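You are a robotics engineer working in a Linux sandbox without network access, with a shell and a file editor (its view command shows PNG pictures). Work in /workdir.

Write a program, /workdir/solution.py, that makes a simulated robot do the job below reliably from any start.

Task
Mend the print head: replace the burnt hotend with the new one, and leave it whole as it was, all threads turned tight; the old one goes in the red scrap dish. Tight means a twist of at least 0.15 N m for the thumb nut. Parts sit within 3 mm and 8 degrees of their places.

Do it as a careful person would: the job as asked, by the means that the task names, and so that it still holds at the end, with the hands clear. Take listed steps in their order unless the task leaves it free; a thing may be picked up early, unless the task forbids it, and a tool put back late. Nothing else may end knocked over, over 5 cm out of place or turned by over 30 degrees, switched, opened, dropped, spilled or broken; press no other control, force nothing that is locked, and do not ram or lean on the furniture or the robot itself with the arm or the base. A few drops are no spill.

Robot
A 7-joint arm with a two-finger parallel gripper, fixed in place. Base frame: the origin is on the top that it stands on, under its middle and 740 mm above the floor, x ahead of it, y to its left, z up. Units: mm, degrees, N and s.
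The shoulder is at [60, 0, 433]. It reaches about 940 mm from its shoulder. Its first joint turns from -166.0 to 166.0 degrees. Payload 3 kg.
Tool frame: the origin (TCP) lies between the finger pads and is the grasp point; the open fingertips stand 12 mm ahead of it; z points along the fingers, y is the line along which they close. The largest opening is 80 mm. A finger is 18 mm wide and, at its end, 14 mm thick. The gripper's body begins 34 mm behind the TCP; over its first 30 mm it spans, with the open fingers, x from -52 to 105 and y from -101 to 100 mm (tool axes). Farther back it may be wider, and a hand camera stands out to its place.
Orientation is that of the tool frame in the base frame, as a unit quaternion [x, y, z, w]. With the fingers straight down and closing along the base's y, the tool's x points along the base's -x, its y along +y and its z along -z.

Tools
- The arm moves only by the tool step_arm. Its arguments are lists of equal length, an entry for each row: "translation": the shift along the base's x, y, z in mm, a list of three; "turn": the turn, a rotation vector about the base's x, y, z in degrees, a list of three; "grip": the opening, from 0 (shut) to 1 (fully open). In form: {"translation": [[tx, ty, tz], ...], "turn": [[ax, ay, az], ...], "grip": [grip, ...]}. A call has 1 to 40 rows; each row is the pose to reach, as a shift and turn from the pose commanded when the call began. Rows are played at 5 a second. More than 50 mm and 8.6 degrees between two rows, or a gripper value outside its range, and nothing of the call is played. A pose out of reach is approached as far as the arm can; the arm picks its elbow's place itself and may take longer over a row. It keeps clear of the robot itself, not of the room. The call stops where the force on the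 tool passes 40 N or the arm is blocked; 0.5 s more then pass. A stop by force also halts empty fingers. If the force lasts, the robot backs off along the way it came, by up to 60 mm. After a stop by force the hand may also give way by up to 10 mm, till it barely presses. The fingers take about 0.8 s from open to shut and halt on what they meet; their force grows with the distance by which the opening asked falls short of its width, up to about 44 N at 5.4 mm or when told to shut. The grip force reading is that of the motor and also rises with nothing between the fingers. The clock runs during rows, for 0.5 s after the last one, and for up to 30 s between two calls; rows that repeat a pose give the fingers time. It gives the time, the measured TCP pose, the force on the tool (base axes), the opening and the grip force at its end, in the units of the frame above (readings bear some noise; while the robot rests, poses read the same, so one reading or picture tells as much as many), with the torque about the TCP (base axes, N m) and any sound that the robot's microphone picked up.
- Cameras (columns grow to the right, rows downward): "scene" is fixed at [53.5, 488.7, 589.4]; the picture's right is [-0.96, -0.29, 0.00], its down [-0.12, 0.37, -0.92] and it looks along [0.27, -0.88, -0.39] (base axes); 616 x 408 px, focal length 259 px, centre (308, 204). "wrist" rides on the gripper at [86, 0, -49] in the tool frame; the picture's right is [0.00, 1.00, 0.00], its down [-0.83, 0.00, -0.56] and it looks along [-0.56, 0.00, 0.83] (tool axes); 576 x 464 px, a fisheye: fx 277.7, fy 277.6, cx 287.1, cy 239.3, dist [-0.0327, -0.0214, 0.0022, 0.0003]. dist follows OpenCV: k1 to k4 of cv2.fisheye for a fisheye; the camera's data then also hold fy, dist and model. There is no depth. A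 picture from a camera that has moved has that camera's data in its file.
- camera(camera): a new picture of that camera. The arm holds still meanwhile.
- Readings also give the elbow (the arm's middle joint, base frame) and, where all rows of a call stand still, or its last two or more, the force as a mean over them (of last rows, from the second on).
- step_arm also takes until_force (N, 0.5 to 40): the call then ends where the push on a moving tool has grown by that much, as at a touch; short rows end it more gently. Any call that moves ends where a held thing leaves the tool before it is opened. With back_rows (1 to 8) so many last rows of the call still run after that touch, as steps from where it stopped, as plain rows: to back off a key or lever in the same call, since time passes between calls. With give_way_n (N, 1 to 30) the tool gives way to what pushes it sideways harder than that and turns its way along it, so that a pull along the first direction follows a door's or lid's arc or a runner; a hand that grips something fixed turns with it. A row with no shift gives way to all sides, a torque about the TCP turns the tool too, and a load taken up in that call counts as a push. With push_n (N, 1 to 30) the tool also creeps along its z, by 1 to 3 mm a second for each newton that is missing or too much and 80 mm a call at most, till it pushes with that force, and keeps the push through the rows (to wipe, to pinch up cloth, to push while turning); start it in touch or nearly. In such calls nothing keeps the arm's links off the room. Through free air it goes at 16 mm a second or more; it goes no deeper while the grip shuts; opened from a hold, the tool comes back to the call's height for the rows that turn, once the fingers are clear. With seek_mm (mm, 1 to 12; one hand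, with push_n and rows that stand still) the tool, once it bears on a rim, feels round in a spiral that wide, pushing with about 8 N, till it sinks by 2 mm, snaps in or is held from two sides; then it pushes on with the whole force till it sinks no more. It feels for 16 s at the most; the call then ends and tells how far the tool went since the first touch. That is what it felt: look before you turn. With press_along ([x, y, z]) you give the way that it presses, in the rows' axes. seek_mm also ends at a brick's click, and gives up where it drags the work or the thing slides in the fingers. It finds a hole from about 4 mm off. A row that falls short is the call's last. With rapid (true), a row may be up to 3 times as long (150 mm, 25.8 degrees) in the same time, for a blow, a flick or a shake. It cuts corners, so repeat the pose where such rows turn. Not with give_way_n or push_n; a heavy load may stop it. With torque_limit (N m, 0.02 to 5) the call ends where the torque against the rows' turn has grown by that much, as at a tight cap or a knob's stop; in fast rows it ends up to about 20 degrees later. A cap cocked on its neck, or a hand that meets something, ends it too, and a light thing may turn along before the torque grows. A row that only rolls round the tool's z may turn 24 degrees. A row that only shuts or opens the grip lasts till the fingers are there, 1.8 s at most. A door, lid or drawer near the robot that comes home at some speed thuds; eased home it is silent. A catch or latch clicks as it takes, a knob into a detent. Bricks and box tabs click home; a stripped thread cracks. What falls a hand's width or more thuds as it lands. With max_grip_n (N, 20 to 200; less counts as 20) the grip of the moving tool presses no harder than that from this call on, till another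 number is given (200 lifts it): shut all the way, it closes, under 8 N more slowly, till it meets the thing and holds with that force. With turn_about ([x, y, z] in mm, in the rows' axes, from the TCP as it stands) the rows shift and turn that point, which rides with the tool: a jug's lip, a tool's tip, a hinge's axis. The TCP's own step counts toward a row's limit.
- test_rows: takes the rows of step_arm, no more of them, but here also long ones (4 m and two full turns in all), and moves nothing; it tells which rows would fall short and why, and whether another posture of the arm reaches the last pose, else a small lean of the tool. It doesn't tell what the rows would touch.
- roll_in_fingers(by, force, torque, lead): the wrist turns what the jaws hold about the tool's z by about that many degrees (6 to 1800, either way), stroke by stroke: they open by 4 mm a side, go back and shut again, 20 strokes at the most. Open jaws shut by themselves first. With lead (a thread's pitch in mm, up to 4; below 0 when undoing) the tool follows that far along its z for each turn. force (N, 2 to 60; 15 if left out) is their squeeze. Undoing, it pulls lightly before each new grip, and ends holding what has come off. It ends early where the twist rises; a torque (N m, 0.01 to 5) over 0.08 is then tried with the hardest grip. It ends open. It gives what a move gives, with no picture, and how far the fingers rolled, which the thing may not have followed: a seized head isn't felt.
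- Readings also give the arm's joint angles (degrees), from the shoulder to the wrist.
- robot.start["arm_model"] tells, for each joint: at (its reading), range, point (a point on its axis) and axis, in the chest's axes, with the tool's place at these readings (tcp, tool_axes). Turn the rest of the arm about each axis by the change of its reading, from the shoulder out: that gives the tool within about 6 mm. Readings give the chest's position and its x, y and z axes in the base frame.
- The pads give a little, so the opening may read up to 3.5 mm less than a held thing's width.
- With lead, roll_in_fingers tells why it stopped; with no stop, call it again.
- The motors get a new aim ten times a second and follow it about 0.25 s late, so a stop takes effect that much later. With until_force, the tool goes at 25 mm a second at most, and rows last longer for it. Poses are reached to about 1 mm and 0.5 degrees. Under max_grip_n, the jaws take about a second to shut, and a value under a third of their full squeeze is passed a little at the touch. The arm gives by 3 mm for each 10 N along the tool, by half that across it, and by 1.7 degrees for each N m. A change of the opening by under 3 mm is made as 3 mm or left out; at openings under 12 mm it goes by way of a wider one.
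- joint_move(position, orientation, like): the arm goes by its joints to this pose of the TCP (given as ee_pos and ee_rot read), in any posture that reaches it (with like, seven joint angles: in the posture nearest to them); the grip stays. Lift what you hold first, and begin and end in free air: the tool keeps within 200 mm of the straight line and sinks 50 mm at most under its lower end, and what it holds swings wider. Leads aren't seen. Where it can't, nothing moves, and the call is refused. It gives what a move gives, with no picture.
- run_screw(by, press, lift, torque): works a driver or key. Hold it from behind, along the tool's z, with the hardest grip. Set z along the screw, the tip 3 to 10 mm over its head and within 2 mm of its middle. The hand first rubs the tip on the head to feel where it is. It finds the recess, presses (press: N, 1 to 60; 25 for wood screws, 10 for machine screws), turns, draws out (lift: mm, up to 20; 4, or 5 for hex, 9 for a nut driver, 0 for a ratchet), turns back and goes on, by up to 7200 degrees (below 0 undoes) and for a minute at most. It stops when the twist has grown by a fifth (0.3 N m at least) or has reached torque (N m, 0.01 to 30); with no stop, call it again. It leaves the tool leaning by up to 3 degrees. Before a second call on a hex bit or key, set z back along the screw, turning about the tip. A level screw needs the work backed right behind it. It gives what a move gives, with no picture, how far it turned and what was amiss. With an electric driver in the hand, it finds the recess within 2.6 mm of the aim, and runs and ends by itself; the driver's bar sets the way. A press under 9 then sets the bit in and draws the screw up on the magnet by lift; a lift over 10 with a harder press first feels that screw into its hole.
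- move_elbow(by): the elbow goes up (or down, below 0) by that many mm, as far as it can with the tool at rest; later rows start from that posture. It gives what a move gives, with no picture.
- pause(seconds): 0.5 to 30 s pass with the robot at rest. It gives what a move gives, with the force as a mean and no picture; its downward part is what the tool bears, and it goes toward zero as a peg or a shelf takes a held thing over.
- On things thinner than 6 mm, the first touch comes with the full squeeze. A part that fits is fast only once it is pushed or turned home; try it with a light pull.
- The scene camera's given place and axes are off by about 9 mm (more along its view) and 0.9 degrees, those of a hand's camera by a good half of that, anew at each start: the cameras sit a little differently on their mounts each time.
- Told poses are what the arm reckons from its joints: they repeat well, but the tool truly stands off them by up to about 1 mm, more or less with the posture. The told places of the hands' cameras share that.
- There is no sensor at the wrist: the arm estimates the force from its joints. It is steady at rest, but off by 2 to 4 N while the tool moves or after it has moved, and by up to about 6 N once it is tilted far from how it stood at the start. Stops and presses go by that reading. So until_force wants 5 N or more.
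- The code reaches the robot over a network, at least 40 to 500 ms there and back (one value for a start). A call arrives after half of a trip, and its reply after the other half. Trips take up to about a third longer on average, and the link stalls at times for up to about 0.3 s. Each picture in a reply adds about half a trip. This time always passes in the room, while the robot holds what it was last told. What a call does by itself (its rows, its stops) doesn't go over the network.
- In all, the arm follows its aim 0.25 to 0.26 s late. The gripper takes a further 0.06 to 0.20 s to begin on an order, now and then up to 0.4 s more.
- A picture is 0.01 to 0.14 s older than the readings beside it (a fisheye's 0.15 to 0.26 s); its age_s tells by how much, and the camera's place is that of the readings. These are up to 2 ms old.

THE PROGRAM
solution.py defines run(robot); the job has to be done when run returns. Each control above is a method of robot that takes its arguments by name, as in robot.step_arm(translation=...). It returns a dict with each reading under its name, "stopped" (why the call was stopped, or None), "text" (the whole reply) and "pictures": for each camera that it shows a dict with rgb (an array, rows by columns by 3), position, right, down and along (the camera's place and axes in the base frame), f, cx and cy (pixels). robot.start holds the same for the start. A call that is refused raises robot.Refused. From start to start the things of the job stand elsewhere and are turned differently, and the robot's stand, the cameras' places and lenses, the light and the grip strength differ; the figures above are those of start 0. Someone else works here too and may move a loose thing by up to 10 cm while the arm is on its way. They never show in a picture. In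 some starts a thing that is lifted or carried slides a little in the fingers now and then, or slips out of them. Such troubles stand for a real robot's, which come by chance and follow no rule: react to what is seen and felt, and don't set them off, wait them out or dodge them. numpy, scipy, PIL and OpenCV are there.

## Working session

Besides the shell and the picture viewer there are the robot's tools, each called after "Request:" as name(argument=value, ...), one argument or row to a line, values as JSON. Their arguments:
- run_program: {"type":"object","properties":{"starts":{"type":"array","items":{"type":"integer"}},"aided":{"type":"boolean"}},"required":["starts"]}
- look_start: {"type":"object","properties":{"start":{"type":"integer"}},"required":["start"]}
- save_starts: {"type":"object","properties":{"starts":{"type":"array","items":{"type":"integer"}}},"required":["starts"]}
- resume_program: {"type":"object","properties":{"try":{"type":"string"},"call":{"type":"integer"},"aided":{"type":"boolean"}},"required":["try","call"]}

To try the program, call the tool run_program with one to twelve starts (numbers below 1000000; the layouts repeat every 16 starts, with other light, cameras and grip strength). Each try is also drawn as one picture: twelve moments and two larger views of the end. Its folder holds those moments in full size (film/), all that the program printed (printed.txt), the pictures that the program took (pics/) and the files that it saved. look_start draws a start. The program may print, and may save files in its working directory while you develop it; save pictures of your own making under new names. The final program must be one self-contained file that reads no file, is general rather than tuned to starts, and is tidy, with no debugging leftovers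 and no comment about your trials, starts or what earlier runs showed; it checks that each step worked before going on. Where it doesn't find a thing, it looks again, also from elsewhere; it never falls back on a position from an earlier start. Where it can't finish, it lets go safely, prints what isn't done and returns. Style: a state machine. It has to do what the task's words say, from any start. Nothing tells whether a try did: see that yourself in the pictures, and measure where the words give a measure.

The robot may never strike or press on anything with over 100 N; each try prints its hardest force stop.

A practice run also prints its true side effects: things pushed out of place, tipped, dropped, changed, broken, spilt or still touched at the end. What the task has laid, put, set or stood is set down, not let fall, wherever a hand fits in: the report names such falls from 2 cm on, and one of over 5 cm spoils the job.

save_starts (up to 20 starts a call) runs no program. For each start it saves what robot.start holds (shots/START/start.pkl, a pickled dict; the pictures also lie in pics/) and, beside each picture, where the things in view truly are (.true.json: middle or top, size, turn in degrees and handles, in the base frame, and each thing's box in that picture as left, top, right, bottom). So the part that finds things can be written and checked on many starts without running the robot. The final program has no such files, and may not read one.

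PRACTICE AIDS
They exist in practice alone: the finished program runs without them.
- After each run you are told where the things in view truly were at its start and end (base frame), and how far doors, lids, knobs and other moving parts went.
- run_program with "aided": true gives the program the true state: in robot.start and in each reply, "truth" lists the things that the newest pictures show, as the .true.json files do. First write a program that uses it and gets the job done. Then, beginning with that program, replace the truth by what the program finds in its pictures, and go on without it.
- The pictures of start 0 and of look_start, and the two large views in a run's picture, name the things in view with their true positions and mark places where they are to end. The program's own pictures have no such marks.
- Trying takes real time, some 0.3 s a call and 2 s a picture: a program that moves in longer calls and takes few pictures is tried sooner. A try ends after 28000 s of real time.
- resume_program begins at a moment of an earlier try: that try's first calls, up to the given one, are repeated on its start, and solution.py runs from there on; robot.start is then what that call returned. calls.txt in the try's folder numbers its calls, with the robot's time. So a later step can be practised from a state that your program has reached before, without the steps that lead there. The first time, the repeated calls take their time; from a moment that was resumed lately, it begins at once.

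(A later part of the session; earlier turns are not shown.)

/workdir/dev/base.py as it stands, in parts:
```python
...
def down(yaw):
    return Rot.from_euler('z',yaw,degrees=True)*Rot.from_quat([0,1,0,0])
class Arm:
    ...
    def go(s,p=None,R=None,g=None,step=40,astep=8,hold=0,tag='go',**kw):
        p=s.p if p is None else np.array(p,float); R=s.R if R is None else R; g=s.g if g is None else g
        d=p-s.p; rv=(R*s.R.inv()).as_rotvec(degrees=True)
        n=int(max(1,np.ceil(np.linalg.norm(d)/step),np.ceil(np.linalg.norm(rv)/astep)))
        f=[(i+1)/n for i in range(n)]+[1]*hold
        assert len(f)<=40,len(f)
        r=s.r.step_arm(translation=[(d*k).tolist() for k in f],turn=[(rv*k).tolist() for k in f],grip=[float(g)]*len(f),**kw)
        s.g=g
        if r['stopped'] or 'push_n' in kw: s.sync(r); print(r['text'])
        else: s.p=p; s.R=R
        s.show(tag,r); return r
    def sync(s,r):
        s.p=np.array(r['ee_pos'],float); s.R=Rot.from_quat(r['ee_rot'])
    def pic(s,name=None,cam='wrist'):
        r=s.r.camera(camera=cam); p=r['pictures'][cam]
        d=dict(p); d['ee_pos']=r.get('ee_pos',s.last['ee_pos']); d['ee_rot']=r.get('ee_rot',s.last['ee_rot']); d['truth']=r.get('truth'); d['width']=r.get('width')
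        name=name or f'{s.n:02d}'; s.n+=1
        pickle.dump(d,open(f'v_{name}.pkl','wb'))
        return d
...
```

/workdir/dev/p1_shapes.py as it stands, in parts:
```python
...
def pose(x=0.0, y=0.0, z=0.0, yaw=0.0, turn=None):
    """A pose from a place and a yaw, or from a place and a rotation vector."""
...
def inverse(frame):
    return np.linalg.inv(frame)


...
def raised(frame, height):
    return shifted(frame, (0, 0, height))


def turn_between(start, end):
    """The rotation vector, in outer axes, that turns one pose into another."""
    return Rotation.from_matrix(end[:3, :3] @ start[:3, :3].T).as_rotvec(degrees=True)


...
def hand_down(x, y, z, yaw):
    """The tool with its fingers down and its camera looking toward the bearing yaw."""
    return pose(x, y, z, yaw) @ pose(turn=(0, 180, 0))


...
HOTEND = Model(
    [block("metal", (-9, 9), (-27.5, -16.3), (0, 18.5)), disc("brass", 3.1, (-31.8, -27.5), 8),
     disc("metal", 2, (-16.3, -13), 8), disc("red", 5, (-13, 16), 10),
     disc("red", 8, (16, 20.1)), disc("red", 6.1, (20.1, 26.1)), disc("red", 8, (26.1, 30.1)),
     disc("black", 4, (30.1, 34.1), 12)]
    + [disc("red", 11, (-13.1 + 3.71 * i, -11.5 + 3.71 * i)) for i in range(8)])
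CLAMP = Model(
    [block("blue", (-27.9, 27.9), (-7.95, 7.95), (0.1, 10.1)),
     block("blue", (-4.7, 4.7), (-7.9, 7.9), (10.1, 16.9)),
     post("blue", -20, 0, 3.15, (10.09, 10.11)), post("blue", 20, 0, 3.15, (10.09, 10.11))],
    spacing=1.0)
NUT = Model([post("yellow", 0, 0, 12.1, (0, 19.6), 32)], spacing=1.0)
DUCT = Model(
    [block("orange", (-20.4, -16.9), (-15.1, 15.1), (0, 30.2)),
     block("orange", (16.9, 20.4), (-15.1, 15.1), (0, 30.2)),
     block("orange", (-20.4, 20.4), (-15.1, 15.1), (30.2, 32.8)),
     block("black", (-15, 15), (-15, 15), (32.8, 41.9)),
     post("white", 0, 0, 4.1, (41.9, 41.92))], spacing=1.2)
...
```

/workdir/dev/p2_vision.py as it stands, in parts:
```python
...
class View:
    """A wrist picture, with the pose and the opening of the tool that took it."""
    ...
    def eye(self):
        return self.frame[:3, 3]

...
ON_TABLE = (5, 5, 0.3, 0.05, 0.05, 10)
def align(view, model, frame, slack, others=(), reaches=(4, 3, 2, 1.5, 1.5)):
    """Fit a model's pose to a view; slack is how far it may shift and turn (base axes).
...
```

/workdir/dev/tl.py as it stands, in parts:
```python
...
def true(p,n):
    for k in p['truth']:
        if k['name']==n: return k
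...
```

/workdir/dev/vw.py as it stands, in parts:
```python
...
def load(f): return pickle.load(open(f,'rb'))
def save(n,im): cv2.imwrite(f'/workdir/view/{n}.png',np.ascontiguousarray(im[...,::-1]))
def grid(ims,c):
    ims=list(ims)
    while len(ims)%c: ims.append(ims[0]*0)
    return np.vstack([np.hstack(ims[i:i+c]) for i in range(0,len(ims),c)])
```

```bash
cd /workdir/dev; cat > xb.py <<'E'

H=pose(450.37,243.32,0,-0.14)
MOUNT=np.eye(4); MOUNT[:3,:3]=Rotation.from_matrix([[0.9999,-0.0097,0.0092],[0.0098,0.9999,-0.0083],[-0.0091,0.0084,0.9999]]).as_matrix(); MOUNT[:3,3]=[-3.1092,-3.5855,-0.3484]
SEAT={'hotend':pose(0,0,39),'clamp':pose(0,24,58),'nut':pose(20,24,68),'duct':pose(0,-5,34)}
MODEL={'hotend':HOTEND,'clamp':CLAMP,'nut':NUT,'duct':DUCT}
GRASP={'hotend':hand_down(0,-2,16,90),'clamp':hand_down(0,0,16.5,180),'nut':hand_down(0,0,20.7,90),'duct':hand_down(0,0,26,90)}
OPEN={'hotend':36,'clamp':32,'nut':40,'duct':58}
def T(r):
    t=np.eye(4); t[:3,:3]=Rotation.from_quat(r['ee_rot']).as_matrix(); t[:3,3]=r['ee_pos']; return t
def goT(a,t,**k): return a.go(t[:3,3],Rot.from_matrix(t[:3,:3]),**k)
def view(a,name=None):
    p=a.pic(name); return View(p,T(a.last),a.last['width'],MOUNT)
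def settle(a,t,n=5,tol=.2):
    r=goT(a,t,hold=3)
    for i in range(n):
        e=t[:3,3]-r['ee_pos']; w=turn_between(T(r),t)
        if np.abs(e[:2]).max()<tol and abs(e[2])<.5 and np.abs(w).max()<.3: break
        r=a.go(a.p+.6*e,Rot.from_rotvec(.5*w,degrees=True)*a.R,hold=1)
    return r
def rel(t,f=None):
    d=inverse(H if f is None else f)@t; return np.round(np.r_[d[:3,3],turn_between(np.eye(4),d)],2)
def pick(a,name,guess):
    m=MODEL[name]; g=guess@GRASP[name]
    goT(a,raised(g,110),g=1); goT(a,raised(g,50),hold=2); v=view(a,name+'_t')
    best=max((align(v,m,guess@pose(0,dy,0),ON_TABLE) for dy in(-1.5,0,1.5)),key=lambda x:x[1])
    print(name,'table fit',rel(best[0],guess),best[1]); P=best[0]; g=P@GRASP[name]
    goT(a,raised(g,30),g=OPEN[name]/80); goT(a,raised(g,3),step=10); settle(a,g); r=a.go(g=0,max_grip_n=30,hold=5); print('w',r['width'],'tool',rel(T(r),g),r['ft_force'])
    a.go(a.p+[0,0,40],step=10,hold=2); v=view(a,name+'_h'); t=T(a.last)
    F,s=align(v,m,t@inverse(GRASP[name]),(1,1,.3,.5,.5,1)); print('in hand',rel(F,t@inverse(GRASP[name])),s)
    a.go([a.p[0],a.p[1],130]); return inverse(F)@t
def trial(a,name,G,off,above,force=8,deep=3,up=True):
    S=H@pose(*off[:2],0)@SEAT[name]@pose(0,0,0,off[2]); t=S@G
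    settle(a,raised(t,above)); c=(a.p.copy(),a.R)
    r=a.go(a.p-[0,0,above+deep],step=2.5,until_force=force,hold=1)
    print(name,off,'->',rel(T(r)@inverse(G),H@SEAT[name]),'F',r['ft_force'],'w',r['width'],'stop' if r['stopped'] else '',[l for l in r['text'].split('\n') if 'sound' in l or 'click' in l])
    if up: a.go(a.p+[0,0,above+deep],step=5)
    return r
E
sed -i 's/else: s.p=p; s.R=R/else: s.p=p; s.R=R/; s/s.sync(r); print(r\[.text.\])/s.sync(r); getattr(s,"quiet",0) or print(r["text"])/' base.py
cat > e7.py <<'E'
def run(robot):
    a=Arm(robot); a.quiet=1
    a.go(a.p+[0,0,50]); a.go(R=down(100)); 
    G=pick(a,'hotend',pose(241.5,370.7,0,-80)@pose(0,-1.15,0))
    goT(a,raised(H@SEAT['hotend']@G,70))
    for off in [(0,0,0),(0,.6,0),(0,-.6,0),(0,1.2,0),(0,-1.2,0),(0,2,0),(0,-2,0),(1,0,0),(-2,0,0),(3,0,0),(0,0,3),(0,0,-6)]:
        trial(a,'hotend',G,off,25)
    trial(a,'hotend',G,(0,0,0),25,up=False); view(a,'hot_in')
    a.go(g=.45,hold=2); a.go(a.p+[0,0,60]); a.go(g=1,hold=2); view(a,'hot_done')
    a.go(a.p+[0,0,20])
    G=pick(a,'clamp',pose(530.3,114.5,0,0))
    goT(a,raised(H@SEAT['clamp']@G,50))
    for off in [(0,0,0),(0,.6,0),(0,-.6,0),(0,1.2,0),(0,-1.2,0),(0,2,0),(.6,0,0),(-.6,0,0),(1.2,0,0),(-1.2,0,0),(-2,0,0),(0,0,1.5),(0,0,-3)]:
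        trial(a,'clamp',G,off,20)
    trial(a,'clamp',G,(0,0,0),20,up=False); view(a,'clamp_in')
    a.go(g=.4,hold=2); a.go(a.p+[0,0,60]); a.go(g=1,hold=2); view(a,'clamp_done')
E
cat p1_shapes.py p2_vision.py base.py xb.py e7.py > ../solution.py
```

```text
(no output)
```

Request:
resume_program(
  try="runs/007_start14",
  call=174,
  aided=true,
)

```text
start 14: the program ran to its end; ended at 784 s after 223 calls; force stops 0; side effects: none; picture: runs/011_start14/film.png
truly, at the start (base frame, mm): new hotend middle [241.0, 370.0, 11.0], turned -80.0 degrees; hotend clamp middle [450.0, 268.0, 67.0], turned 0.0 degrees; thumb nut middle [470.0, 268.0, 78.0], turned 0.0 degrees; fan duct middle [450.0, 239.0, 55.0], turned 0.0 degrees; burnt hotend middle [450.0, 244.0, 50.0], turned 0.0 degrees; red scrap dish inside top [617.0, 251.0, 4.0], turned -17.0 degrees; leaflet middle [514.0, 559.0, 133.0], turned 7.0 degrees; red scrap dish middle [617.0, 251.0, 14.0], turned -17.0 degrees
truly, at the end (base frame, mm): new hotend middle [450.0, 234.0, 50.0], turned 3.0 degrees; hotend clamp middle [450.0, 268.0, 67.0], turned 0.0 degrees; thumb nut middle [450.0, 116.0, 10.0], turned -15.0 degrees; fan duct middle [380.0, 114.0, 21.0], turned 0.0 degrees; burnt hotend middle [618.0, 253.0, 15.0], turned -17.0 degrees; red scrap dish inside top [617.0, 252.0, 4.0], turned -17.0 degrees; red scrap dish middle [617.0, 252.0, 14.0], turned -17.0 degrees; leaflet middle [514.0, 559.0, 133.0], turned 7.0 degrees; stepper motor middle [830.0, 107.0, 31.0], turned -10.0 degrees
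0, -0.6, 0) -> [-0.14 -0.61  3.22  0.29  0.06  0.01] F [1.7, 0.8, 0.2] w 20.7 stop []
hotend (0, 1.2, 0) -> [ 0.28  1.04  0.28 -0.6   0.3   0.  ] F [0.7, 1.7, -0.3] w 20.7 stop []
hotend (0, -1.2, 0) -> [-0.02 -1.78  0.72  0.37 -0.02  0.09] F [0.3, 0.2, 0.3] w 20.7 stop []
hotend (0, 2, 0) -> [ 0.07  1.53 -0.71 -0.28 -0.03  0.17] F [0.1, 1.2, -0.4] w 20.7 stop []
hotend (0, -2, 0) -> [-0.14 -2.25  1.81  0.13 -0.27 -0.16] F [0.4, 1.5, 0.9] w 20.7 stop []
hotend (1, 0, 0) -> [-0.15 -0.51  1.42  0.29 -0.27  0.01] F [-0.7, 2.1, -0.7] w 20.7 stop []
hotend (-2, 0, 0) -> [-1.43  0.77 -0.59  0.21 -0.35  0.01] F [3.0, 0.8, 4.8] w 20.7  []
hotend (3, 0, 0) -> [ 0.99  1.09 -0.18  0.29  0.22  0.33] F [0.2, 2.4, -0.2] w 20.7 stop []
hotend (0, 0, 3) -> [ 1.88  0.4  -0.48  0.37  0.14  3.08] F [1.6, 1.8, 0.7] w 20.7 stop []
hotend (0, 0, -6) -> [-1.34  1.19  0.11  0.22  0.29 -5.51] F [-0.2, 0.8, -0.1] w 20.7 stop []
hotend (0, 0, 0) -> [-0.36  0.47  0.51  0.21  0.14 -0.16] F [0.1, 0.9, 0.9] w 20.7 stop []
clamp table fit [-0.2  -0.43 -0.49  0.   -0.    0.24] 0.7882074814102271
w 15.7 tool [ 0.   -0.13  0.11 -0.34 -0.01 -0.11] [-0.8, 2.3, 0.0]
in hand [ 0.39  0.3  -0.45  0.01  0.41 -0.27] 0.6373946361317988
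clamp (0, 0, 0) -> [ 0.26 -0.05  5.66 -0.1   0.07  0.22] F [0.6, 1.2, 0.4] w 15.7 stop []
clamp (0, 0.6, 0) -> [ 0.2   0.75  5.66 -0.1  -0.05 -0.36] F [0.2, 0.8, -0.2] w 15.7 stop []
clamp (0, -0.6, 0) -> [ 0.5  -0.15  5.56 -0.1  -0.05 -0.24] F [0.9, 1.3, -0.6] w 15.7 stop []
clamp (0, 1.2, 0) -> [ 0.13  0.95  5.06 -0.1  -0.16  0.22] F [0.5, -0.2, 0.7] w 15.7 stop []
clamp (0, -1.2, 0) -> [ 0.06 -0.12  5.16  0.01  0.07 -0.01] F [0.1, 1.3, 1.7] w 15.7 stop []
clamp (0, 2, 0) -> [ 0.16  2.58 15.06  0.01  0.07 -0.01] F [0.5, 1.6, 1.5] w 15.7 stop []
clamp (0.6, 0, 0) -> [ 0.59  0.65 13.56  0.24 -0.05 -0.01] F [0.4, 1.3, -0.5] w 15.7 stop []
clamp (-0.6, 0, 0) -> [-0.4  -0.29  4.86 -0.22 -0.05 -0.01] F [0.3, 1.8, -1.1] w 15.7 stop []
clamp (1.2, 0, 0) -> [ 1.13 -0.08 14.26 -0.22 -0.16 -0.01] F [-0.5, 1.6, 2.2] w 15.7 stop []
clamp (-1.2, 0, 0) -> [-0.64  0.15  4.96  0.24  0.07 -0.12] F [0.2, 2.2, -0.3] w 15.7 stop []
clamp (-2, 0, 0) -> [-0.67  0.11 -0.25 -0.22  0.18 -0.01] F [2.0, 1.8, 0.3] w 15.7 stop []
clamp (0, 0, 1.5) -> [ 0.09  0.46 -0.84  0.24 -0.05  1.48] F [0.0, 1.4, 0.8] w 15.7 stop []
clamp (0, 0, -3) -> [ 0.18 -0.21 14.76  0.14  0.07 -3.22] F [1.0, 3.0, -0.1] w 15.7 stop []
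clamp (0, 0, 0) -> [-0.27  0.32 -1.14  0.13  0.18 -0.01] F [1.1, 1.8, 5.8] w 15.7  []
```

```bash
cd /workdir; head -12 runs/011_start14/printed.txt; cd dev; cat > t2.py <<'E'
from tl import *
ims=[load(f'../runs/011_start14/v_{n}.pkl')['rgb'] for n in('hotend_t','hotend_h','hot_in','hot_done','clamp_t','clamp_h','clamp_in','clamp_done')]
save('a',grid([cv2.resize(i[120:440,130:450],None,fx=1.5,fy=1.5,interpolation=cv2.INTER_CUBIC) for i in ims],4))
E
python t2.py
```

```text
hotend table fit [-0.08  1.44 -0.06 -0.    0.    0.06] 0.7546671840546361
w 20.7 tool [-0.02  0.12  0.04  0.09  0.24 -0.04] [-0.3, 1.2, 0.1]
in hand [-0.41  0.89 -0.39  0.21  0.14  0.03] 0.6681288488054592
hotend (0, 0, 0) -> [ 0.1   0.35 -0.59  0.13 -0.11  0.01] F [-1.7, 3.6, 4.7] w 20.7  []
hotend (0, 0.6, 0) -> [ 0.28  0.53 -0.6   0.05 -0.03  0.01] F [-1.3, -0.2, 4.6] w 20.7  []
hotend (0, -0.6, 0) -> [-0.14 -0.61  3.22  0.29  0.06  0.01] F [1.7, 0.8, 0.2] w 20.7 stop []
hotend (0, 1.2, 0) -> [ 0.28  1.04  0.28 -0.6   0.3   0.  ] F [0.7, 1.7, -0.3] w 20.7 stop []
hotend (0, -1.2, 0) -> [-0.02 -1.78  0.72  0.37 -0.02  0.09] F [0.3, 0.2, 0.3] w 20.7 stop []
hotend (0, 2, 0) -> [ 0.07  1.53 -0.71 -0.28 -0.03  0.17] F [0.1, 1.2, -0.4] w 20.7 stop []
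hotend (0, -2, 0) -> [-0.14 -2.25  1.81  0.13 -0.27 -0.16] F [0.4, 1.5, 0.9] w 20.7 stop []
hotend (1, 0, 0) -> [-0.15 -0.51  1.42  0.29 -0.27  0.01] F [-0.7, 2.1, -0.7] w 20.7 stop []
hotend (-2, 0, 0) -> [-1.43  0.77 -0.59  0.21 -0.35  0.01] F [3.0, 0.8, 4.8] w 20.7  []
```

View /workdir/view/a.png

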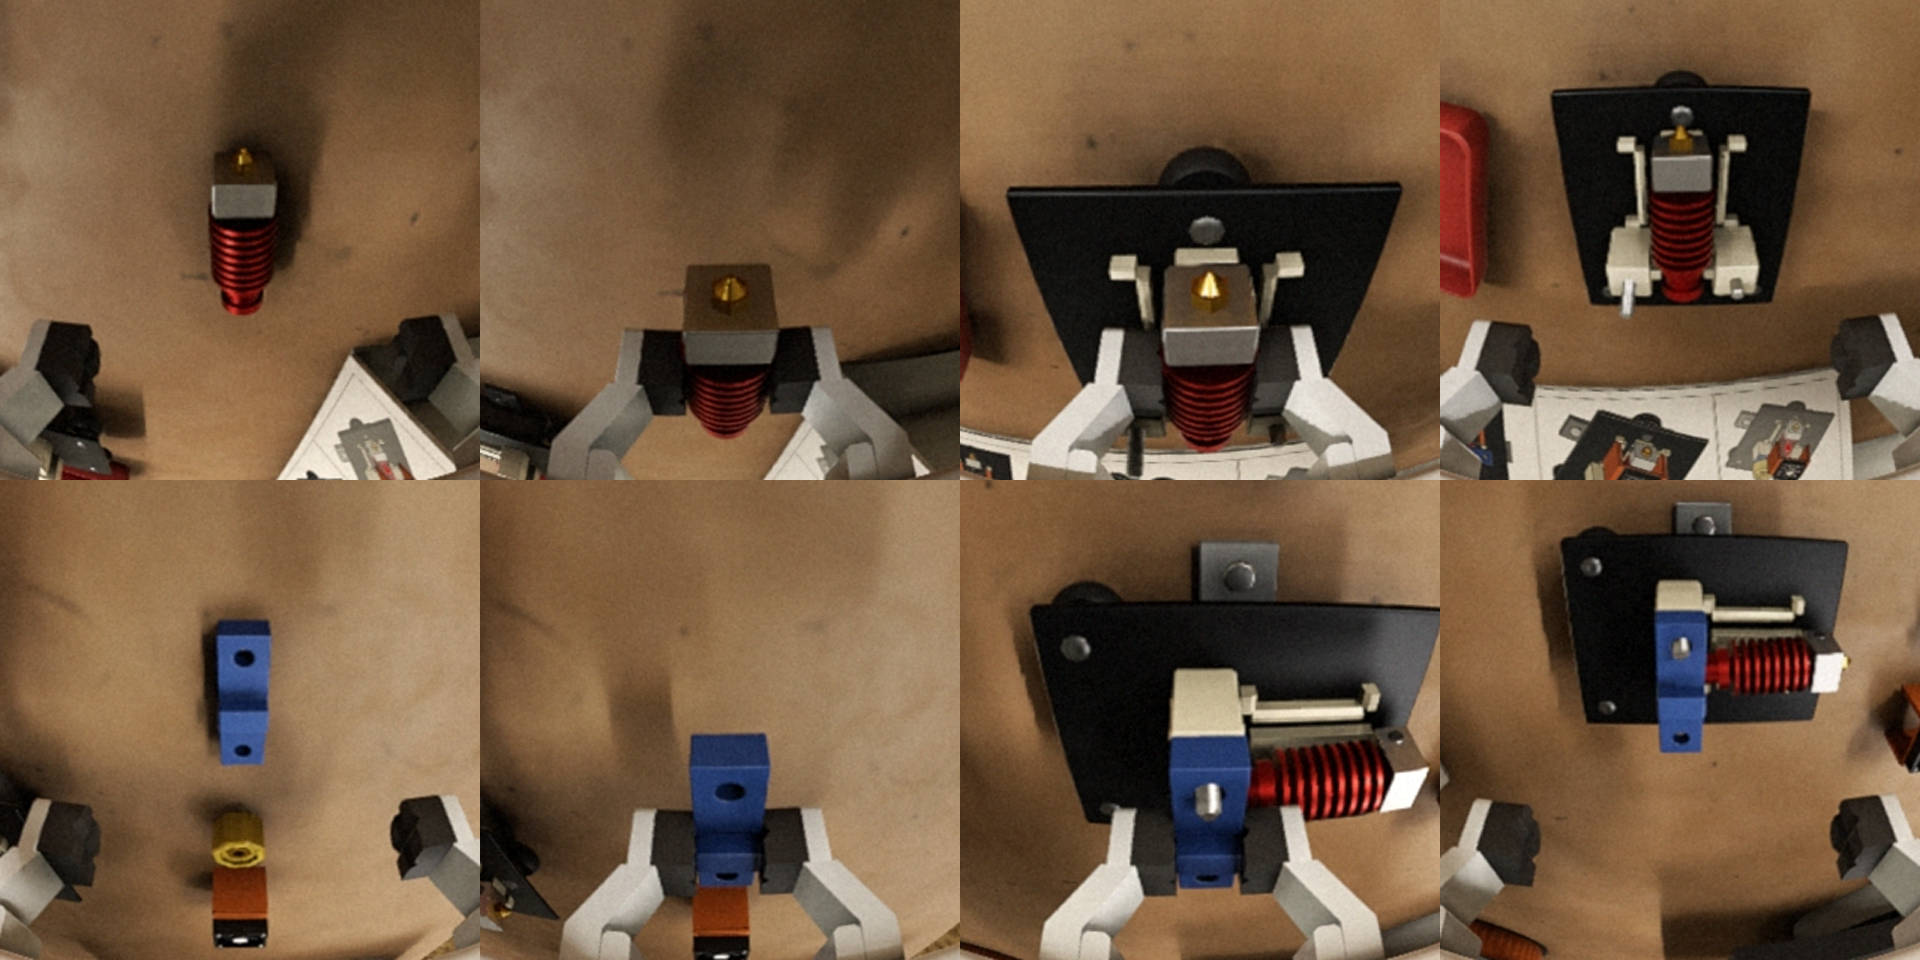

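```bash
cd /workdir/dev; cat > t2.py <<'E'
from tl import *
for n in('hotend_t','hotend_h','hot_in','hot_done','clamp_t','clamp_h','clamp_in','clamp_done'):
    p=load(f'../runs/011_start14/v_{n}.pkl'); print(n,p['ee_pos'],true(p,'new hotend'))
ims=[load(f'../runs/011_start14/v_{n}.pkl')['rgb'] for n in('hot_done','clamp_done')]
save('a',grid([cv2.resize(i[140:340,190:440],None,fx=3.5,fy=3.5,interpolation=cv2.INTER_CUBIC) for i in ims],2))
E
python t2.py
```

```text
hotend_t [238.8, 369.8, 65.7] {'name': 'new hotend', 'centre': [241.0, 370.0, 11.0], 'size': [22.0, 68.0, 22.0], 'yaw': -80.0, 'tilt': 0, 'foot_top_z': [0.0, 22.0]}
hotend_h [240.6, 370.4, 55.4] {'name': 'new hotend', 'centre': [242.0, 371.0, 51.0], 'size': [22.0, 68.0, 22.0], 'yaw': -80.0, 'tilt': 0, 'foot_top_z': [40.0, 62.0]}
hot_in [450.4, 240.9, 55.9] {'name': 'new hotend', 'centre': [450.0, 243.0, 53.0], 'size': [22.0, 68.0, 22.0], 'yaw': 0.0, 'tilt': 5, 'foot_top_z': [39.0, 68.0]}
hot_done [450.4, 240.4, 115.9] {'name': 'new hotend', 'centre': [450.0, 243.0, 53.0], 'size': [22.0, 68.0, 22.0], 'yaw': 0.0, 'tilt': 6, 'foot_top_z': [38.0, 68.0]}
clamp_t [530.2, 113.8, 66.5] {'name': 'new hotend', 'centre': [450.0, 243.0, 53.0], 'size': [22.0, 68.0, 22.0], 'yaw': 0.0, 'tilt': 6, 'foot_top_z': [38.0, 68.0]}
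clamp_h [529.9, 114.3, 55.8] {'name': 'new hotend', 'centre': [450.0, 243.0, 53.0], 'size': [22.0, 68.0, 22.0], 'yaw': 0.0, 'tilt': 6, 'foot_top_z': [38.0, 68.0]}
clamp_in [449.7, 267.3, 73.8] {'name': 'new hotend', 'centre': [450.0, 234.0, 50.0], 'size': [22.0, 68.0, 22.0], 'yaw': 3.0, 'tilt': 0, 'foot_top_z': [39.0, 61.0]}
clamp_done [449.5, 266.5, 131.9] {'name': 'new hotend', 'centre': [450.0, 234.0, 50.0], 'size': [22.0, 68.0, 22.0], 'yaw': 3.0, 'tilt': 0, 'foot_top_z': [39.0, 61.0]}
```

View /workdir/view/a.png

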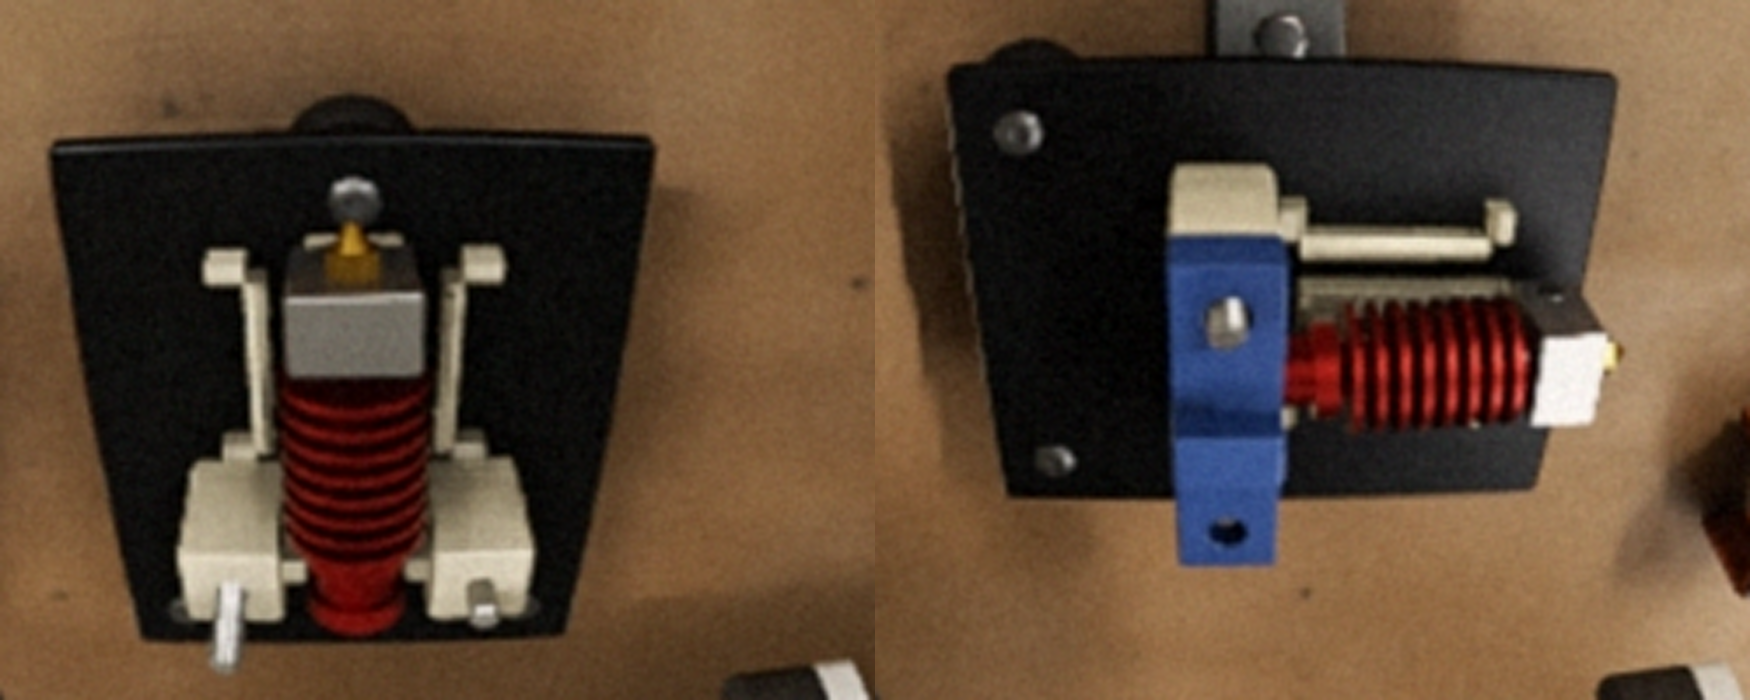

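```bash
cd /workdir/dev; cat >> xb.py <<'E'
def wiggle(a,name,G,off,top,low,amp,rate=.3,deep=1.5,up=True,force=14):
    S=H@pose(*off[:2],0)@SEAT[name]@pose(0,0,0,off[2]); t=S@G
    settle(a,raised(t,top)); n=int((top-low)/rate); rows=[]
    for i in range(1,n+1):
        ph=i*2*np.pi/6
        rows.append(H[:3,:3]@[amp[0]*np.cos(ph),amp[1]*np.sin(ph),-rate*i])
    z=-rate*n
    while z>-(top+deep): z=max(z-1.5,-(top+deep)); rows.append(np.array([0,0,z]))
    rows.append(rows[-1])
    r=a.r.step_arm(translation=[x.tolist() for x in rows],turn=[[0,0,0]]*len(rows),grip=[0]*len(rows),until_force=force); a.last=r
    if r['stopped']: a.sync(r)
    else: a.p=a.p+rows[-1]
    k=[k for k in a.r.camera(camera='wrist')['truth'] if k['name']==NAME[name]][0]
    print(name,off,'->',rel(T(r)@inverse(G),H@SEAT[name]),'F',r['ft_force'],'w',r['width'],(r['stopped'] or '')[:20],k['centre'],k['tilt'],k['foot_top_z'],[l for l in r['text'].split('\n') if 'sound' in l or 'click' in l])
    if up: a.go(a.p+[0,0,top+deep+3],step=5)
    return r
NAME={'hotend':'new hotend','clamp':'hotend clamp','nut':'thumb nut','duct':'fan duct'}
E
sed -i "s/'hotend':hand_down(0,-2,16,90)/'hotend':hand_down(0,3,16,90)/; s/max_grip_n=30/max_grip_n=200/" xb.py
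cat > e7.py <<'E'
def run(robot):
    a=Arm(robot); a.quiet=1
    a.go(a.p+[0,0,50]); a.go(R=down(100)); 
    G=pick(a,'hotend',pose(241.5,370.7,0,-80))
    goT(a,raised(H@SEAT['hotend']@G,70))
    for off in [(0,0,0),(0,1,0),(0,-.6,0),(0,1.5,0),(0,-1.,0),(1,0,0),(-1,0,0),(0,0,2),(0,2,0),(0,-1.5,0)]:
        wiggle(a,'hotend',G,off,11,3,(0,1.8))
    wiggle(a,'hotend',G,(0,.4,0),11,3,(0,1.8),up=False); view(a,'hot_in')
    a.go(g=.45,hold=2); a.go(a.p+[0,0,60]); a.go(g=1,hold=2); view(a,'hot_done')
    a.go(a.p+[0,0,20])
E
cat p1_shapes.py p2_vision.py base.py xb.py e7.py > ../solution.py
```

```text
(no output)
```

Request:
resume_program(
  try="runs/007_start14",
  call=174,
  aided=true,
)

```text
start 14: the program ran to its end; ended at 649 s after 117 calls; force stops 0; side effects: none; picture: runs/012_start14/film.png
truly, at the start (base frame, mm): new hotend middle [241.0, 370.0, 11.0], turned -80.0 degrees; hotend clamp middle [450.0, 268.0, 67.0], turned 0.0 degrees; thumb nut middle [470.0, 268.0, 78.0], turned 0.0 degrees; fan duct middle [450.0, 239.0, 55.0], turned 0.0 degrees; burnt hotend middle [450.0, 244.0, 50.0], turned 0.0 degrees; red scrap dish inside top [617.0, 251.0, 4.0], turned -17.0 degrees; leaflet middle [514.0, 559.0, 133.0], turned 7.0 degrees; red scrap dish middle [617.0, 251.0, 14.0], turned -17.0 degrees
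truly, at the end (base frame, mm): new hotend middle [450.0, 243.0, 50.0], turned 0.0 degrees; hotend clamp middle [530.0, 115.0, 9.0], turned 0.0 degrees; thumb nut middle [450.0, 116.0, 10.0], turned -15.0 degrees; fan duct middle [380.0, 114.0, 21.0], turned 0.0 degrees; burnt hotend middle [618.0, 253.0, 15.0], turned -17.0 degrees; red scrap dish inside top [617.0, 252.0, 4.0], turned -17.0 degrees; red scrap dish middle [617.0, 252.0, 14.0], turned -17.0 degrees; leaflet middle [514.0, 559.0, 133.0], turned 7.0 degrees; stepper motor middle [830.0, 107.0, 31.0], turned -10.0 degrees
hotend table fit [-0.11  0.43 -0.06  0.    0.    0.  ] 0.772430000566384
w 20.7 tool [-0.15  0.07  0.04 -0.24  0.09 -0.09] [-0.7, 1.9, -1.2]
in hand [-0.41  0.23 -0.3   0.05 -0.1   0.14] 0.6597722258565911
hotend (0, 0, 0) -> [-0.05  0.04 -0.6   0.13  0.14  0.12] F [-1.4, 0.9, 2.4] w 20.7  [450.0, 243.0, 50.0] 0 [39.0, 61.0] []
hotend (0, 1, 0) -> [-0.16  1.14 -0.61  0.13 -0.18  0.12] F [0.4, 1.8, 1.2] w 20.4  [450.0, 245.0, 50.0] 0 [39.0, 61.0] []
hotend (0, -0.6, 0) -> [ 0.04 -0.26 -0.81  0.13 -0.18  0.12] F [-0.3, 1.1, 2.4] w 20.4  [450.0, 243.0, 50.0] 0 [39.0, 61.0] []
hotend (0, 1.5, 0) -> [ 0.73  1.04  3.09  0.13 -0.18 -0.04] F [0.3, -2.4, 1.1] w 20.4 stopped in row 28: t [451.0, 245.0, 54.0] 0 [43.0, 65.0] []
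hotend (0, -1.0, 0) -> [ 0.65 -0.27  2.08  0.45 -0.18  0.44] F [-0.6, 2.6, 8.8] w 20.4  [451.0, 243.0, 53.0] 2 [40.0, 65.0] []
hotend (1, 0, 0) -> [ 0.17 -0.13 -0.19 -0.11  0.06  0.12] F [-3.7, 0.2, 3.2] w 20.4  [450.0, 243.0, 51.0] 1 [39.0, 62.0] []
hotend (-1, 0, 0) -> [-0.56 -0.01 -0.19 -0.03  0.14 -0.04] F [1.8, 2.2, 3.9] w 20.4  [450.0, 244.0, 51.0] 1 [39.0, 62.0] []
hotend (0, 0, 2) -> [ 0.07  0.23 -0.69 -0.19 -0.02  1.74] F [-0.2, 2.0, 1.4] w 20.4  [451.0, 244.0, 50.0] 1 [39.0, 62.0] []
hotend (0, 2, 0) -> [ 0.26  0.91  0.5   0.05 -0.26  0.12] F [-1.4, -1.6, 2.4] w 20.4  [451.0, 244.0, 51.0] 2 [39.0, 63.0] []
hotend (0, -1.5, 0) -> [-0.2  -0.77  1.98  0.45 -0.02  0.2 ] F [-3.8, 0.4, 8.8] w 20.7  [450.0, 243.0, 53.0] 6 [38.0, 68.0] []
hotend (0, 0.4, 0) -> [-0.31  1.33  2.18  0.45 -0.02  0.2 ] F [-3.9, -0.1, 11.0] w 20.7  [450.0, 245.0, 54.0] 7 [39.0, 69.0] []
```

```bash
cd /workdir/dev; cat >> xb.py <<'E'
def tr(a,name):
    k=[k for k in a.r.camera(camera='wrist')['truth'] if k['name']==NAME[name]][0]; return k['centre'],k['tilt'],k['foot_top_z']
def probe(a,name,G,off,top,low,amp,deep=1.5,up=True):
    S=H@pose(*off[:2],0)@SEAT[name]@pose(0,0,0,off[2]); t=S@G; where=lambda r:rel(T(r)@inverse(G),H@SEAT[name])[:3]
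    settle(a,raised(t,top)); r=a.go(a.p-[0,0,top-low],step=1,hold=1); c=a.p.copy(); out=[where(r)]; seen=[]
    for s in (1,-1,1):
        r=a.go(c+H[:3,1]*s*amp,step=.7,hold=1); out.append(where(r)); seen.append(np.array(r['ee_pos']))
    mid=(seen[1]+seen[2])/2; c=c+H[:3,1]*((mid-c)@H[:3,1])
    r=a.go(c,step=1,hold=1); out.append(where(r))
    r=a.go(a.p-[0,0,low+deep],step=1,hold=1,until_force=12); out.append(where(r))
    print(off,*out,r['ft_force'],(r['stopped'] or '')[:20],*tr(a,name))
    if up: a.go(a.p+[0,0,top+deep+3],step=5)
E
cat > e7.py <<'E'
def run(robot):
    a=Arm(robot); a.quiet=1
    a.go(a.p+[0,0,50]); a.go(R=down(100)); 
    G=pick(a,'hotend',pose(241.5,370.7,0,-80))
    goT(a,raised(H@SEAT['hotend']@G,70))
    for off in [(0,0,0),(0,1,0),(0,-.6,0),(0,1.5,0),(0,-1.,0),(1,0,0),(-1,0,0),(0,0,2),(0,2,0),(0,-1.5,0)]:
        probe(a,'hotend',G,off,8,3.2,2.5)
    probe(a,'hotend',G,(0,.4,0),8,3.2,2.5,up=False); view(a,'hot_in')
    a.go(g=.45,hold=2); a.go(a.p+[0,0,60]); a.go(g=1,hold=2); view(a,'hot_done')
    a.go(a.p+[0,0,20])
E
cat p1_shapes.py p2_vision.py base.py xb.py e7.py > ../solution.py
```

```text
(no output)
```

Request:
resume_program(
  try="runs/007_start14",
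  call=174,
  aided=true,
)

```text
start 14: the program ran to its end; ended at 708 s after 175 calls; force stops 0; side effects: none; picture: runs/013_start14/film.png
truly, at the start (base frame, mm): new hotend middle [241.0, 370.0, 11.0], turned -80.0 degrees; hotend clamp middle [450.0, 268.0, 67.0], turned 0.0 degrees; thumb nut middle [470.0, 268.0, 78.0], turned 0.0 degrees; fan duct middle [450.0, 239.0, 55.0], turned 0.0 degrees; burnt hotend middle [450.0, 244.0, 50.0], turned 0.0 degrees; red scrap dish inside top [617.0, 251.0, 4.0], turned -17.0 degrees; leaflet middle [514.0, 559.0, 133.0], turned 7.0 degrees; red scrap dish middle [617.0, 251.0, 14.0], turned -17.0 degrees
truly, at the end (base frame, mm): new hotend middle [451.0, 244.0, 51.0], turned 0.0 degrees; hotend clamp middle [530.0, 115.0, 9.0], turned 0.0 degrees; thumb nut middle [450.0, 116.0, 10.0], turned -15.0 degrees; fan duct middle [380.0, 114.0, 21.0], turned 0.0 degrees; burnt hotend middle [618.0, 253.0, 15.0], turned -17.0 degrees; red scrap dish inside top [617.0, 252.0, 4.0], turned -17.0 degrees; red scrap dish middle [617.0, 252.0, 14.0], turned -17.0 degrees; leaflet middle [514.0, 559.0, 133.0], turned 7.0 degrees; stepper motor middle [830.0, 107.0, 31.0], turned -10.0 degrees
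hotend table fit [-0.11  0.43 -0.06  0.    0.    0.  ] 0.772430000566384
w 20.7 tool [-0.12  0.48  0.04 -0.02  0.23  0.36] [-0.6, 2.0, -0.5]
in hand [-0.59  0.38 -0.1   0.07 -0.13  0.02] 0.6502615502537851
(0, 0, 0) [0.12 0.09 3.51] [0.21 1.29 3.01] [ 0.17 -0.02  3.79] [0.14 1.52 3.3 ] [0.25 0.46 2.9 ] [-0.15  0.16 -0.1 ] [-1.0, 0.6, 2.6]  [451.0, 243.0, 50.0] 0 [39.0, 61.0]
(0, 1, 0) [0.08 1.07 2.88] [0.04 1.46 2.7 ] [0.28 0.17 3.38] [0.16 1.49 2.9 ] [0.35 0.75 3.69] [-0.    0.61 -0.21] [0.3, 0.2, 4.0]  [451.0, 244.0, 50.0] 0 [39.0, 61.0]
(0, -0.6, 0) [-0.46 -0.35  5.48] [-0.49 -0.17  5.29] [-0.56 -1.05  5.28] [0.3  1.14 2.8 ] [0.03 0.26 2.6 ] [-0.07  0.17 -0.29] [-2.3, -0.5, 4.6]  [450.0, 243.0, 50.0] 1 [39.0, 62.0]
(0, 1.5, 0) [0.68 1.37 3.2 ] [0.57 1.32 3.11] [0.06 0.05 3.02] [0.25 1.31 3.12] [0.25 1.35 2.92] [-0.15  0.6  -0.48] [-2.3, 1.0, 1.9]  [450.0, 244.0, 50.0] 0 [39.0, 61.0]
(0, -1.0, 0) [-0.23 -0.16  5.  ] [0.68 1.23 2.72] [0.69 0.12 2.8 ] [0.55 1.3  2.62] [0.55 1.35 2.62] [0.01 1.49 0.81] [-2.5, 1.4, 5.3]  [451.0, 244.0, 51.0] 1 [40.0, 63.0]
(1, 0, 0) [0.92 0.34 3.1 ] [0.98 1.42 3.31] [1.24 0.01 3.69] [0.86 1.34 3.7 ] [0.88 1.26 3.7 ] [0.   0.37 0.11] [-4.0, 1.0, 5.3]  [451.0, 244.0, 50.0] 1 [39.0, 62.0]
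(-1, 0, 0) [-1.51 -0.04  3.2 ] [-1.24  1.24  2.9 ] [-1.56  0.3   3.09] [-1.24  1.24  3.1 ] [-1.22  1.26  2.9 ] [-0.99  1.23  0.59] [-0.5, -0.5, 4.2]  [450.0, 244.0, 51.0] 2 [39.0, 63.0]
(0, 0, 2) [ 0.3  -0.48  4.3 ] [-0.7   1.47  3.21] [-0.43  0.24  3.6 ] [-0.48  1.35  3.71] [-0.48  1.35  3.71] [-1.05  1.31  2.29] [0.1, 1.0, 0.0] stopped in row 6: th [450.0, 244.0, 53.0] 3 [40.0, 65.0]
(0, 2, 0) [0.32 1.32 3.5 ] [0.17 1.33 3.42] [0.16 0.04 3.8 ] [-0.03  1.13  3.42] [0.02 1.12 3.3 ] [-0.08  1.22  0.4 ] [-0.4, 1.1, 4.1]  [451.0, 244.0, 51.0] 2 [39.0, 63.0]
(0, -1.5, 0) [-0.53 -1.54  4.1 ] [0.27 0.64 2.8 ] [0.31 0.   3.99] [-0.02  0.04  3.5 ] [-0.02  0.04  3.4 ] [-0.02  0.34  0.12] [-0.7, 2.0, 4.7]  [451.0, 243.0, 51.0] 2 [39.0, 63.0]
(0, 0.4, 0) [-0.09  0.81  3.31] [-0.1   1.27  3.02] [-0.44  0.06  3.7 ] [0.21 1.17 2.82] [0.11 1.21 2.61] [0.03 1.24 0.31] [-0.9, -0.1, 6.3]  [451.0, 244.0, 51.0] 2 [39.0, 63.0]
```

```bash
cd /workdir/dev; tail -3 ../runs/012_start14/calls.txt; cat >> xb.py <<'E'
def straight(a,name,G,off,top,deep=2,up=True,force=8,step=1):
    S=H@pose(*off[:2],0)@SEAT[name]@pose(0,0,0,off[2]); t=S@G; where=lambda r:rel(T(r)@inverse(G),H@SEAT[name])[[0,1,2,5]]
    settle(a,raised(t,top)); r=a.go(a.p-[0,0,top+deep],step=step,hold=1,until_force=force)
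    print(name,off,where(r),r['ft_force'],(r['stopped'] or '')[:18],*tr(a,name),[l for l in r['text'].split('\n') if 'sound' in l or 'click' in l])
    if up: a.go([*a.p[:2],t[2,3]+top+2],step=5)
    return r
E
cat > e8.py <<'E'
def run(robot):
    a=Arm(robot); a.quiet=1
    G=pick(a,'clamp',pose(530.3,114.5,0,0))
    goT(a,raised(H@SEAT['clamp']@G,50))
    for off in [(0,0,0),(0,.8,0),(0,-.8,0),(.8,0,0),(-.8,0,0),(-1.5,0,0),(0,1.5,0),(0,-1.5,0),(0,0,2),(0,0,-2)]:
        straight(a,'clamp',G,off,18)
    straight(a,'clamp',G,(0,0,0),18,up=False); view(a,'clamp_in')
    a.go(g=.4,hold=2); a.go(a.p+[0,0,60]); a.go(g=1,hold=2); view(a,'clamp_done')
    G=pick(a,'nut',pose(450,116,0,0))
    goT(a,raised(H@SEAT['nut']@G,50))
    for off in [(0,0,0),(0,1,0),(0,-1,0),(1,0,0),(-1,0,0),(-2,0,0),(0,2,0),(0,-2,0),(2,0,0),(0,4,0),(0,-7,0)]:
        straight(a,'nut',G,off,10,deep=0)
    straight(a,'nut',G,(0,0,0),10,deep=0,up=False); view(a,'nut_in')
E
cat p1_shapes.py p2_vision.py base.py xb.py e8.py > ../solution.py
```

```text
289 647.2 s step_arm
290 647.5 s camera
291 648.5 s step_arm
```

Request:
resume_program(
  try="runs/012_start14",
  call=291,
  aided=true,
)

```text
start 14: the program ran to its end; ended at 955 s after 232 calls; force stops 0; side effects: ph nut is still touched; picture: runs/014_start14/film.png
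truly, at the start (base frame, mm): new hotend middle [241.0, 370.0, 11.0], turned -80.0 degrees; hotend clamp middle [450.0, 268.0, 67.0], turned 0.0 degrees; thumb nut middle [470.0, 268.0, 78.0], turned 0.0 degrees; fan duct middle [450.0, 239.0, 55.0], turned 0.0 degrees; burnt hotend middle [450.0, 244.0, 50.0], turned 0.0 degrees; red scrap dish inside top [617.0, 251.0, 4.0], turned -17.0 degrees; leaflet middle [514.0, 559.0, 133.0], turned 7.0 degrees; red scrap dish middle [617.0, 251.0, 14.0], turned -17.0 degrees
truly, at the end (base frame, mm): new hotend middle [450.0, 243.0, 50.0], turned 0.0 degrees; hotend clamp middle [451.0, 267.0, 67.0], turned 0.0 degrees; thumb nut middle [470.0, 269.0, 86.0], turned -14.0 degrees; fan duct middle [380.0, 114.0, 21.0], turned 0.0 degrees; burnt hotend middle [618.0, 253.0, 15.0], turned -17.0 degrees; red scrap dish inside top [617.0, 252.0, 4.0], turned -17.0 degrees; red scrap dish middle [617.0, 252.0, 14.0], turned -17.0 degrees; leaflet middle [514.0, 559.0, 133.0], turned 7.0 degrees; stepper motor middle [830.0, 107.0, 31.0], turned -10.0 degrees
(0.8, 0, 0) [ 0.57  0.14 14.79  0.14] [0.4, 1.1, 0.8] stopped in row 6:  [451.0, 268.0, 82.0] 1 [73.0, 91.0] []
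clamp (-0.8, 0, 0) [-0.96  0.3  -0.52 -0.09] [-1.0, 1.5, 0.9] stopped in row 21: [450.0, 268.0, 67.0] 0 [58.0, 75.0] []
clamp (-1.5, 0, 0) [-1.03  0.1  -0.71  0.14] [1.1, 2.2, -0.6] stopped in row 21: [449.0, 267.0, 67.0] 0 [58.0, 75.0] []
clamp (0, 1.5, 0) [-0.06  1.27 -0.52  0.14] [1.1, 1.6, 0.7] stopped in row 21: [450.0, 269.0, 67.0] 0 [58.0, 75.0] []
clamp (0, -1.5, 0) [ 0.34 -1.63 15.18  0.14] [0.3, 1.5, -0.1] stopped in row 7:  [451.0, 266.0, 83.0] 0 [74.0, 91.0] []
clamp (0, 0, 2) [-0.18 -0.3   6.09  1.86] [-0.6, 1.7, 1.7] stopped in row 16: [450.0, 267.0, 74.0] 0 [65.0, 82.0] []
clamp (0, 0, -2) [ 0.36  0.27 -0.52 -2.04] [0.3, 1.0, 1.8]  [451.0, 268.0, 67.0] 0 [58.0, 75.0] []
clamp (0, 0, 0) [ 0.04  0.27 -0.62  0.02] [-0.5, 1.2, 2.5]  [451.0, 267.0, 67.0] 0 [58.0, 75.0] []
nut table fit [-0.13 -0.98 -0.04  0.   -0.    1.78] 0.6659690644329692
w 22.7 tool [-0.79  0.25 -0.54  0.24 -0.08 -0.17] [-0.2, 1.0, -1.3]
in hand [ 0.1  -0.23  0.04  0.    0.12  0.02] 0.3447559122718254
nut (0, 0, 0) [ 0.23  0.46  5.84 -0.16] [0.4, 1.3, -1.3] stopped in row 6:  [470.0, 268.0, 83.0] 0 [73.0, 93.0] []
nut (0, 1, 0) [0.33 0.4  6.14 0.25] [0.6, 0.3, 0.2] stopped in row 7:  [470.0, 268.0, 83.0] 0 [73.0, 93.0] []
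nut (0, -1, 0) [ 0.08 -0.84  8.24  0.16] [-0.8, 0.9, -1.4] stopped in row 4:  [470.0, 268.0, 85.0] 1 [74.0, 95.0] []
nut (1, 0, 0) [ 0.11  1.39  8.04 -0.48] [1.4, 2.6, -0.5] stopped in row 6:  [470.0, 268.0, 83.0] 0 [73.0, 93.0] []
nut (-1, 0, 0) [-0.67  0.1   9.54  0.  ] [0.4, 2.8, -0.3] stopped in row 5:  [469.0, 270.0, 86.0] 18 [72.0, 100.0] []
nut (-2, 0, 0) [-1.97  0.2   9.64  0.  ] [1.2, 2.0, -0.3] stopped in row 5:  [468.0, 270.0, 86.0] 18 [72.0, 100.0] []
nut (0, 2, 0) [-0.43  1.7   9.54  0.08] [-0.4, 1.7, -0.9] stopped in row 3:  [470.0, 271.0, 86.0] 18 [72.0, 100.0] []
nut (0, -2, 0) [ 0.72 -1.74  9.54  0.08] [-1.4, 1.2, -0.2] stopped in row 5:  [471.0, 268.0, 85.0] 18 [71.0, 99.0] []
nut (2, 0, 0) [2.88 0.28 9.54 0.08] [-0.1, 2.5, -1.5] stopped in row 6:  [473.0, 270.0, 86.0] 17 [72.0, 99.0] []
nut (0, 4, 0) [ 0.02  3.8   8.64 -0.16] [-0.4, 2.2, -1.0] stopped in row 5:  [470.0, 273.0, 85.0] 17 [71.0, 99.0] []
nut (0, -7, 0) [-0.04 -6.63  9.24  0.  ] [-0.5, 1.7, 0.7] stopped in row 3:  [470.0, 263.0, 85.0] 17 [71.0, 99.0] []
nut (0, 0, 0) [-0.16 -0.23  9.64  0.  ] [0.4, 1.8, 0.2] stopped in row 5:  [470.0, 269.0, 86.0] 17 [72.0, 99.0] []
```

```bash
cd /workdir; head -7 runs/014_start14/printed.txt; grep -n camera runs/014_start14/calls.txt | tail -32 | tr '\n' ';'; cd dev; cat > t2.py <<'E'
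from tl import *
ims=[load(f'../runs/014_start14/v_{n}.pkl')['rgb'] for n in('clamp_done','nut_t','nut_h','nut_in')]
save('a',grid([cv2.resize(i[180:440,170:410],None,fx=2,fy=2,interpolation=cv2.INTER_CUBIC) for i in ims],4))
E
python t2.py
```

```text
clamp table fit [-0.27 -0.3  -0.43  0.   -0.    0.19] 0.7722815779513682
w 15.4 tool [-0.03 -0.    0.07  0.23 -0.58 -0.15] [-0.3, 1.2, -1.1]
in hand [ 0.    0.56 -0.22 -0.01  0.06 -0.23] 0.7040559952221329
clamp (0, 0, 0) [-0.1   0.57 -0.52  0.14] [-0.6, 1.7, 0.1] stopped in row 20: [451.0, 268.0, 67.0] 0 [58.0, 76.0] []
clamp (0, 0.8, 0) [-0.1   0.9  -0.41  0.14] [-0.5, 1.0, 2.3]  [451.0, 268.0, 67.0] 0 [58.0, 75.0] []
clamp (0, -0.8, 0) [ 0.17  0.1  -0.51  0.14] [-2.2, 3.8, 0.6]  [451.0, 267.0, 67.0] 0 [58.0, 75.0] []
clamp (0.8, 0, 0) [ 0.57  0.14 14.79  0.14] [0.4, 1.1, 0.8] stopped in row 6:  [451.0, 268.0, 82.0] 1 [73.0, 91.0] []
286:286 642.1 s camera;290:290 647.5 s camera;294:294 653.4 s camera;305:305 668.2 s camera;315:315 683.6 s camera;324:324 697.7 s camera;332:332 710.7 s camera;341:341 722.1 s camera;350:350 735.9 s camera;359:359 750.2 s camera;366:366 762.1 s camera;370:370 767.9 s camera;379:379 780.1 s camera;388:388 793.9 s camera;397:397 808.1 s camera;398:398 808.4 s camera;402:402 813.5 s camera;405:405 818.5 s camera;416:416 833.3 s camera;426:426 845.4 s camera;435:435 856.3 s camera;444:444 866.5 s camera;453:453 876.9 s camera;462:462 886.9 s camera;469:469 894.6 s camera;478:478 904.5 s camera;487:487 914.7 s camera;496:496 925.0 s camera;505:505 935.3 s camera;513:513 944.0 s camera;522:522 954.3 s camera;523:523 954.6 s camera;
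```

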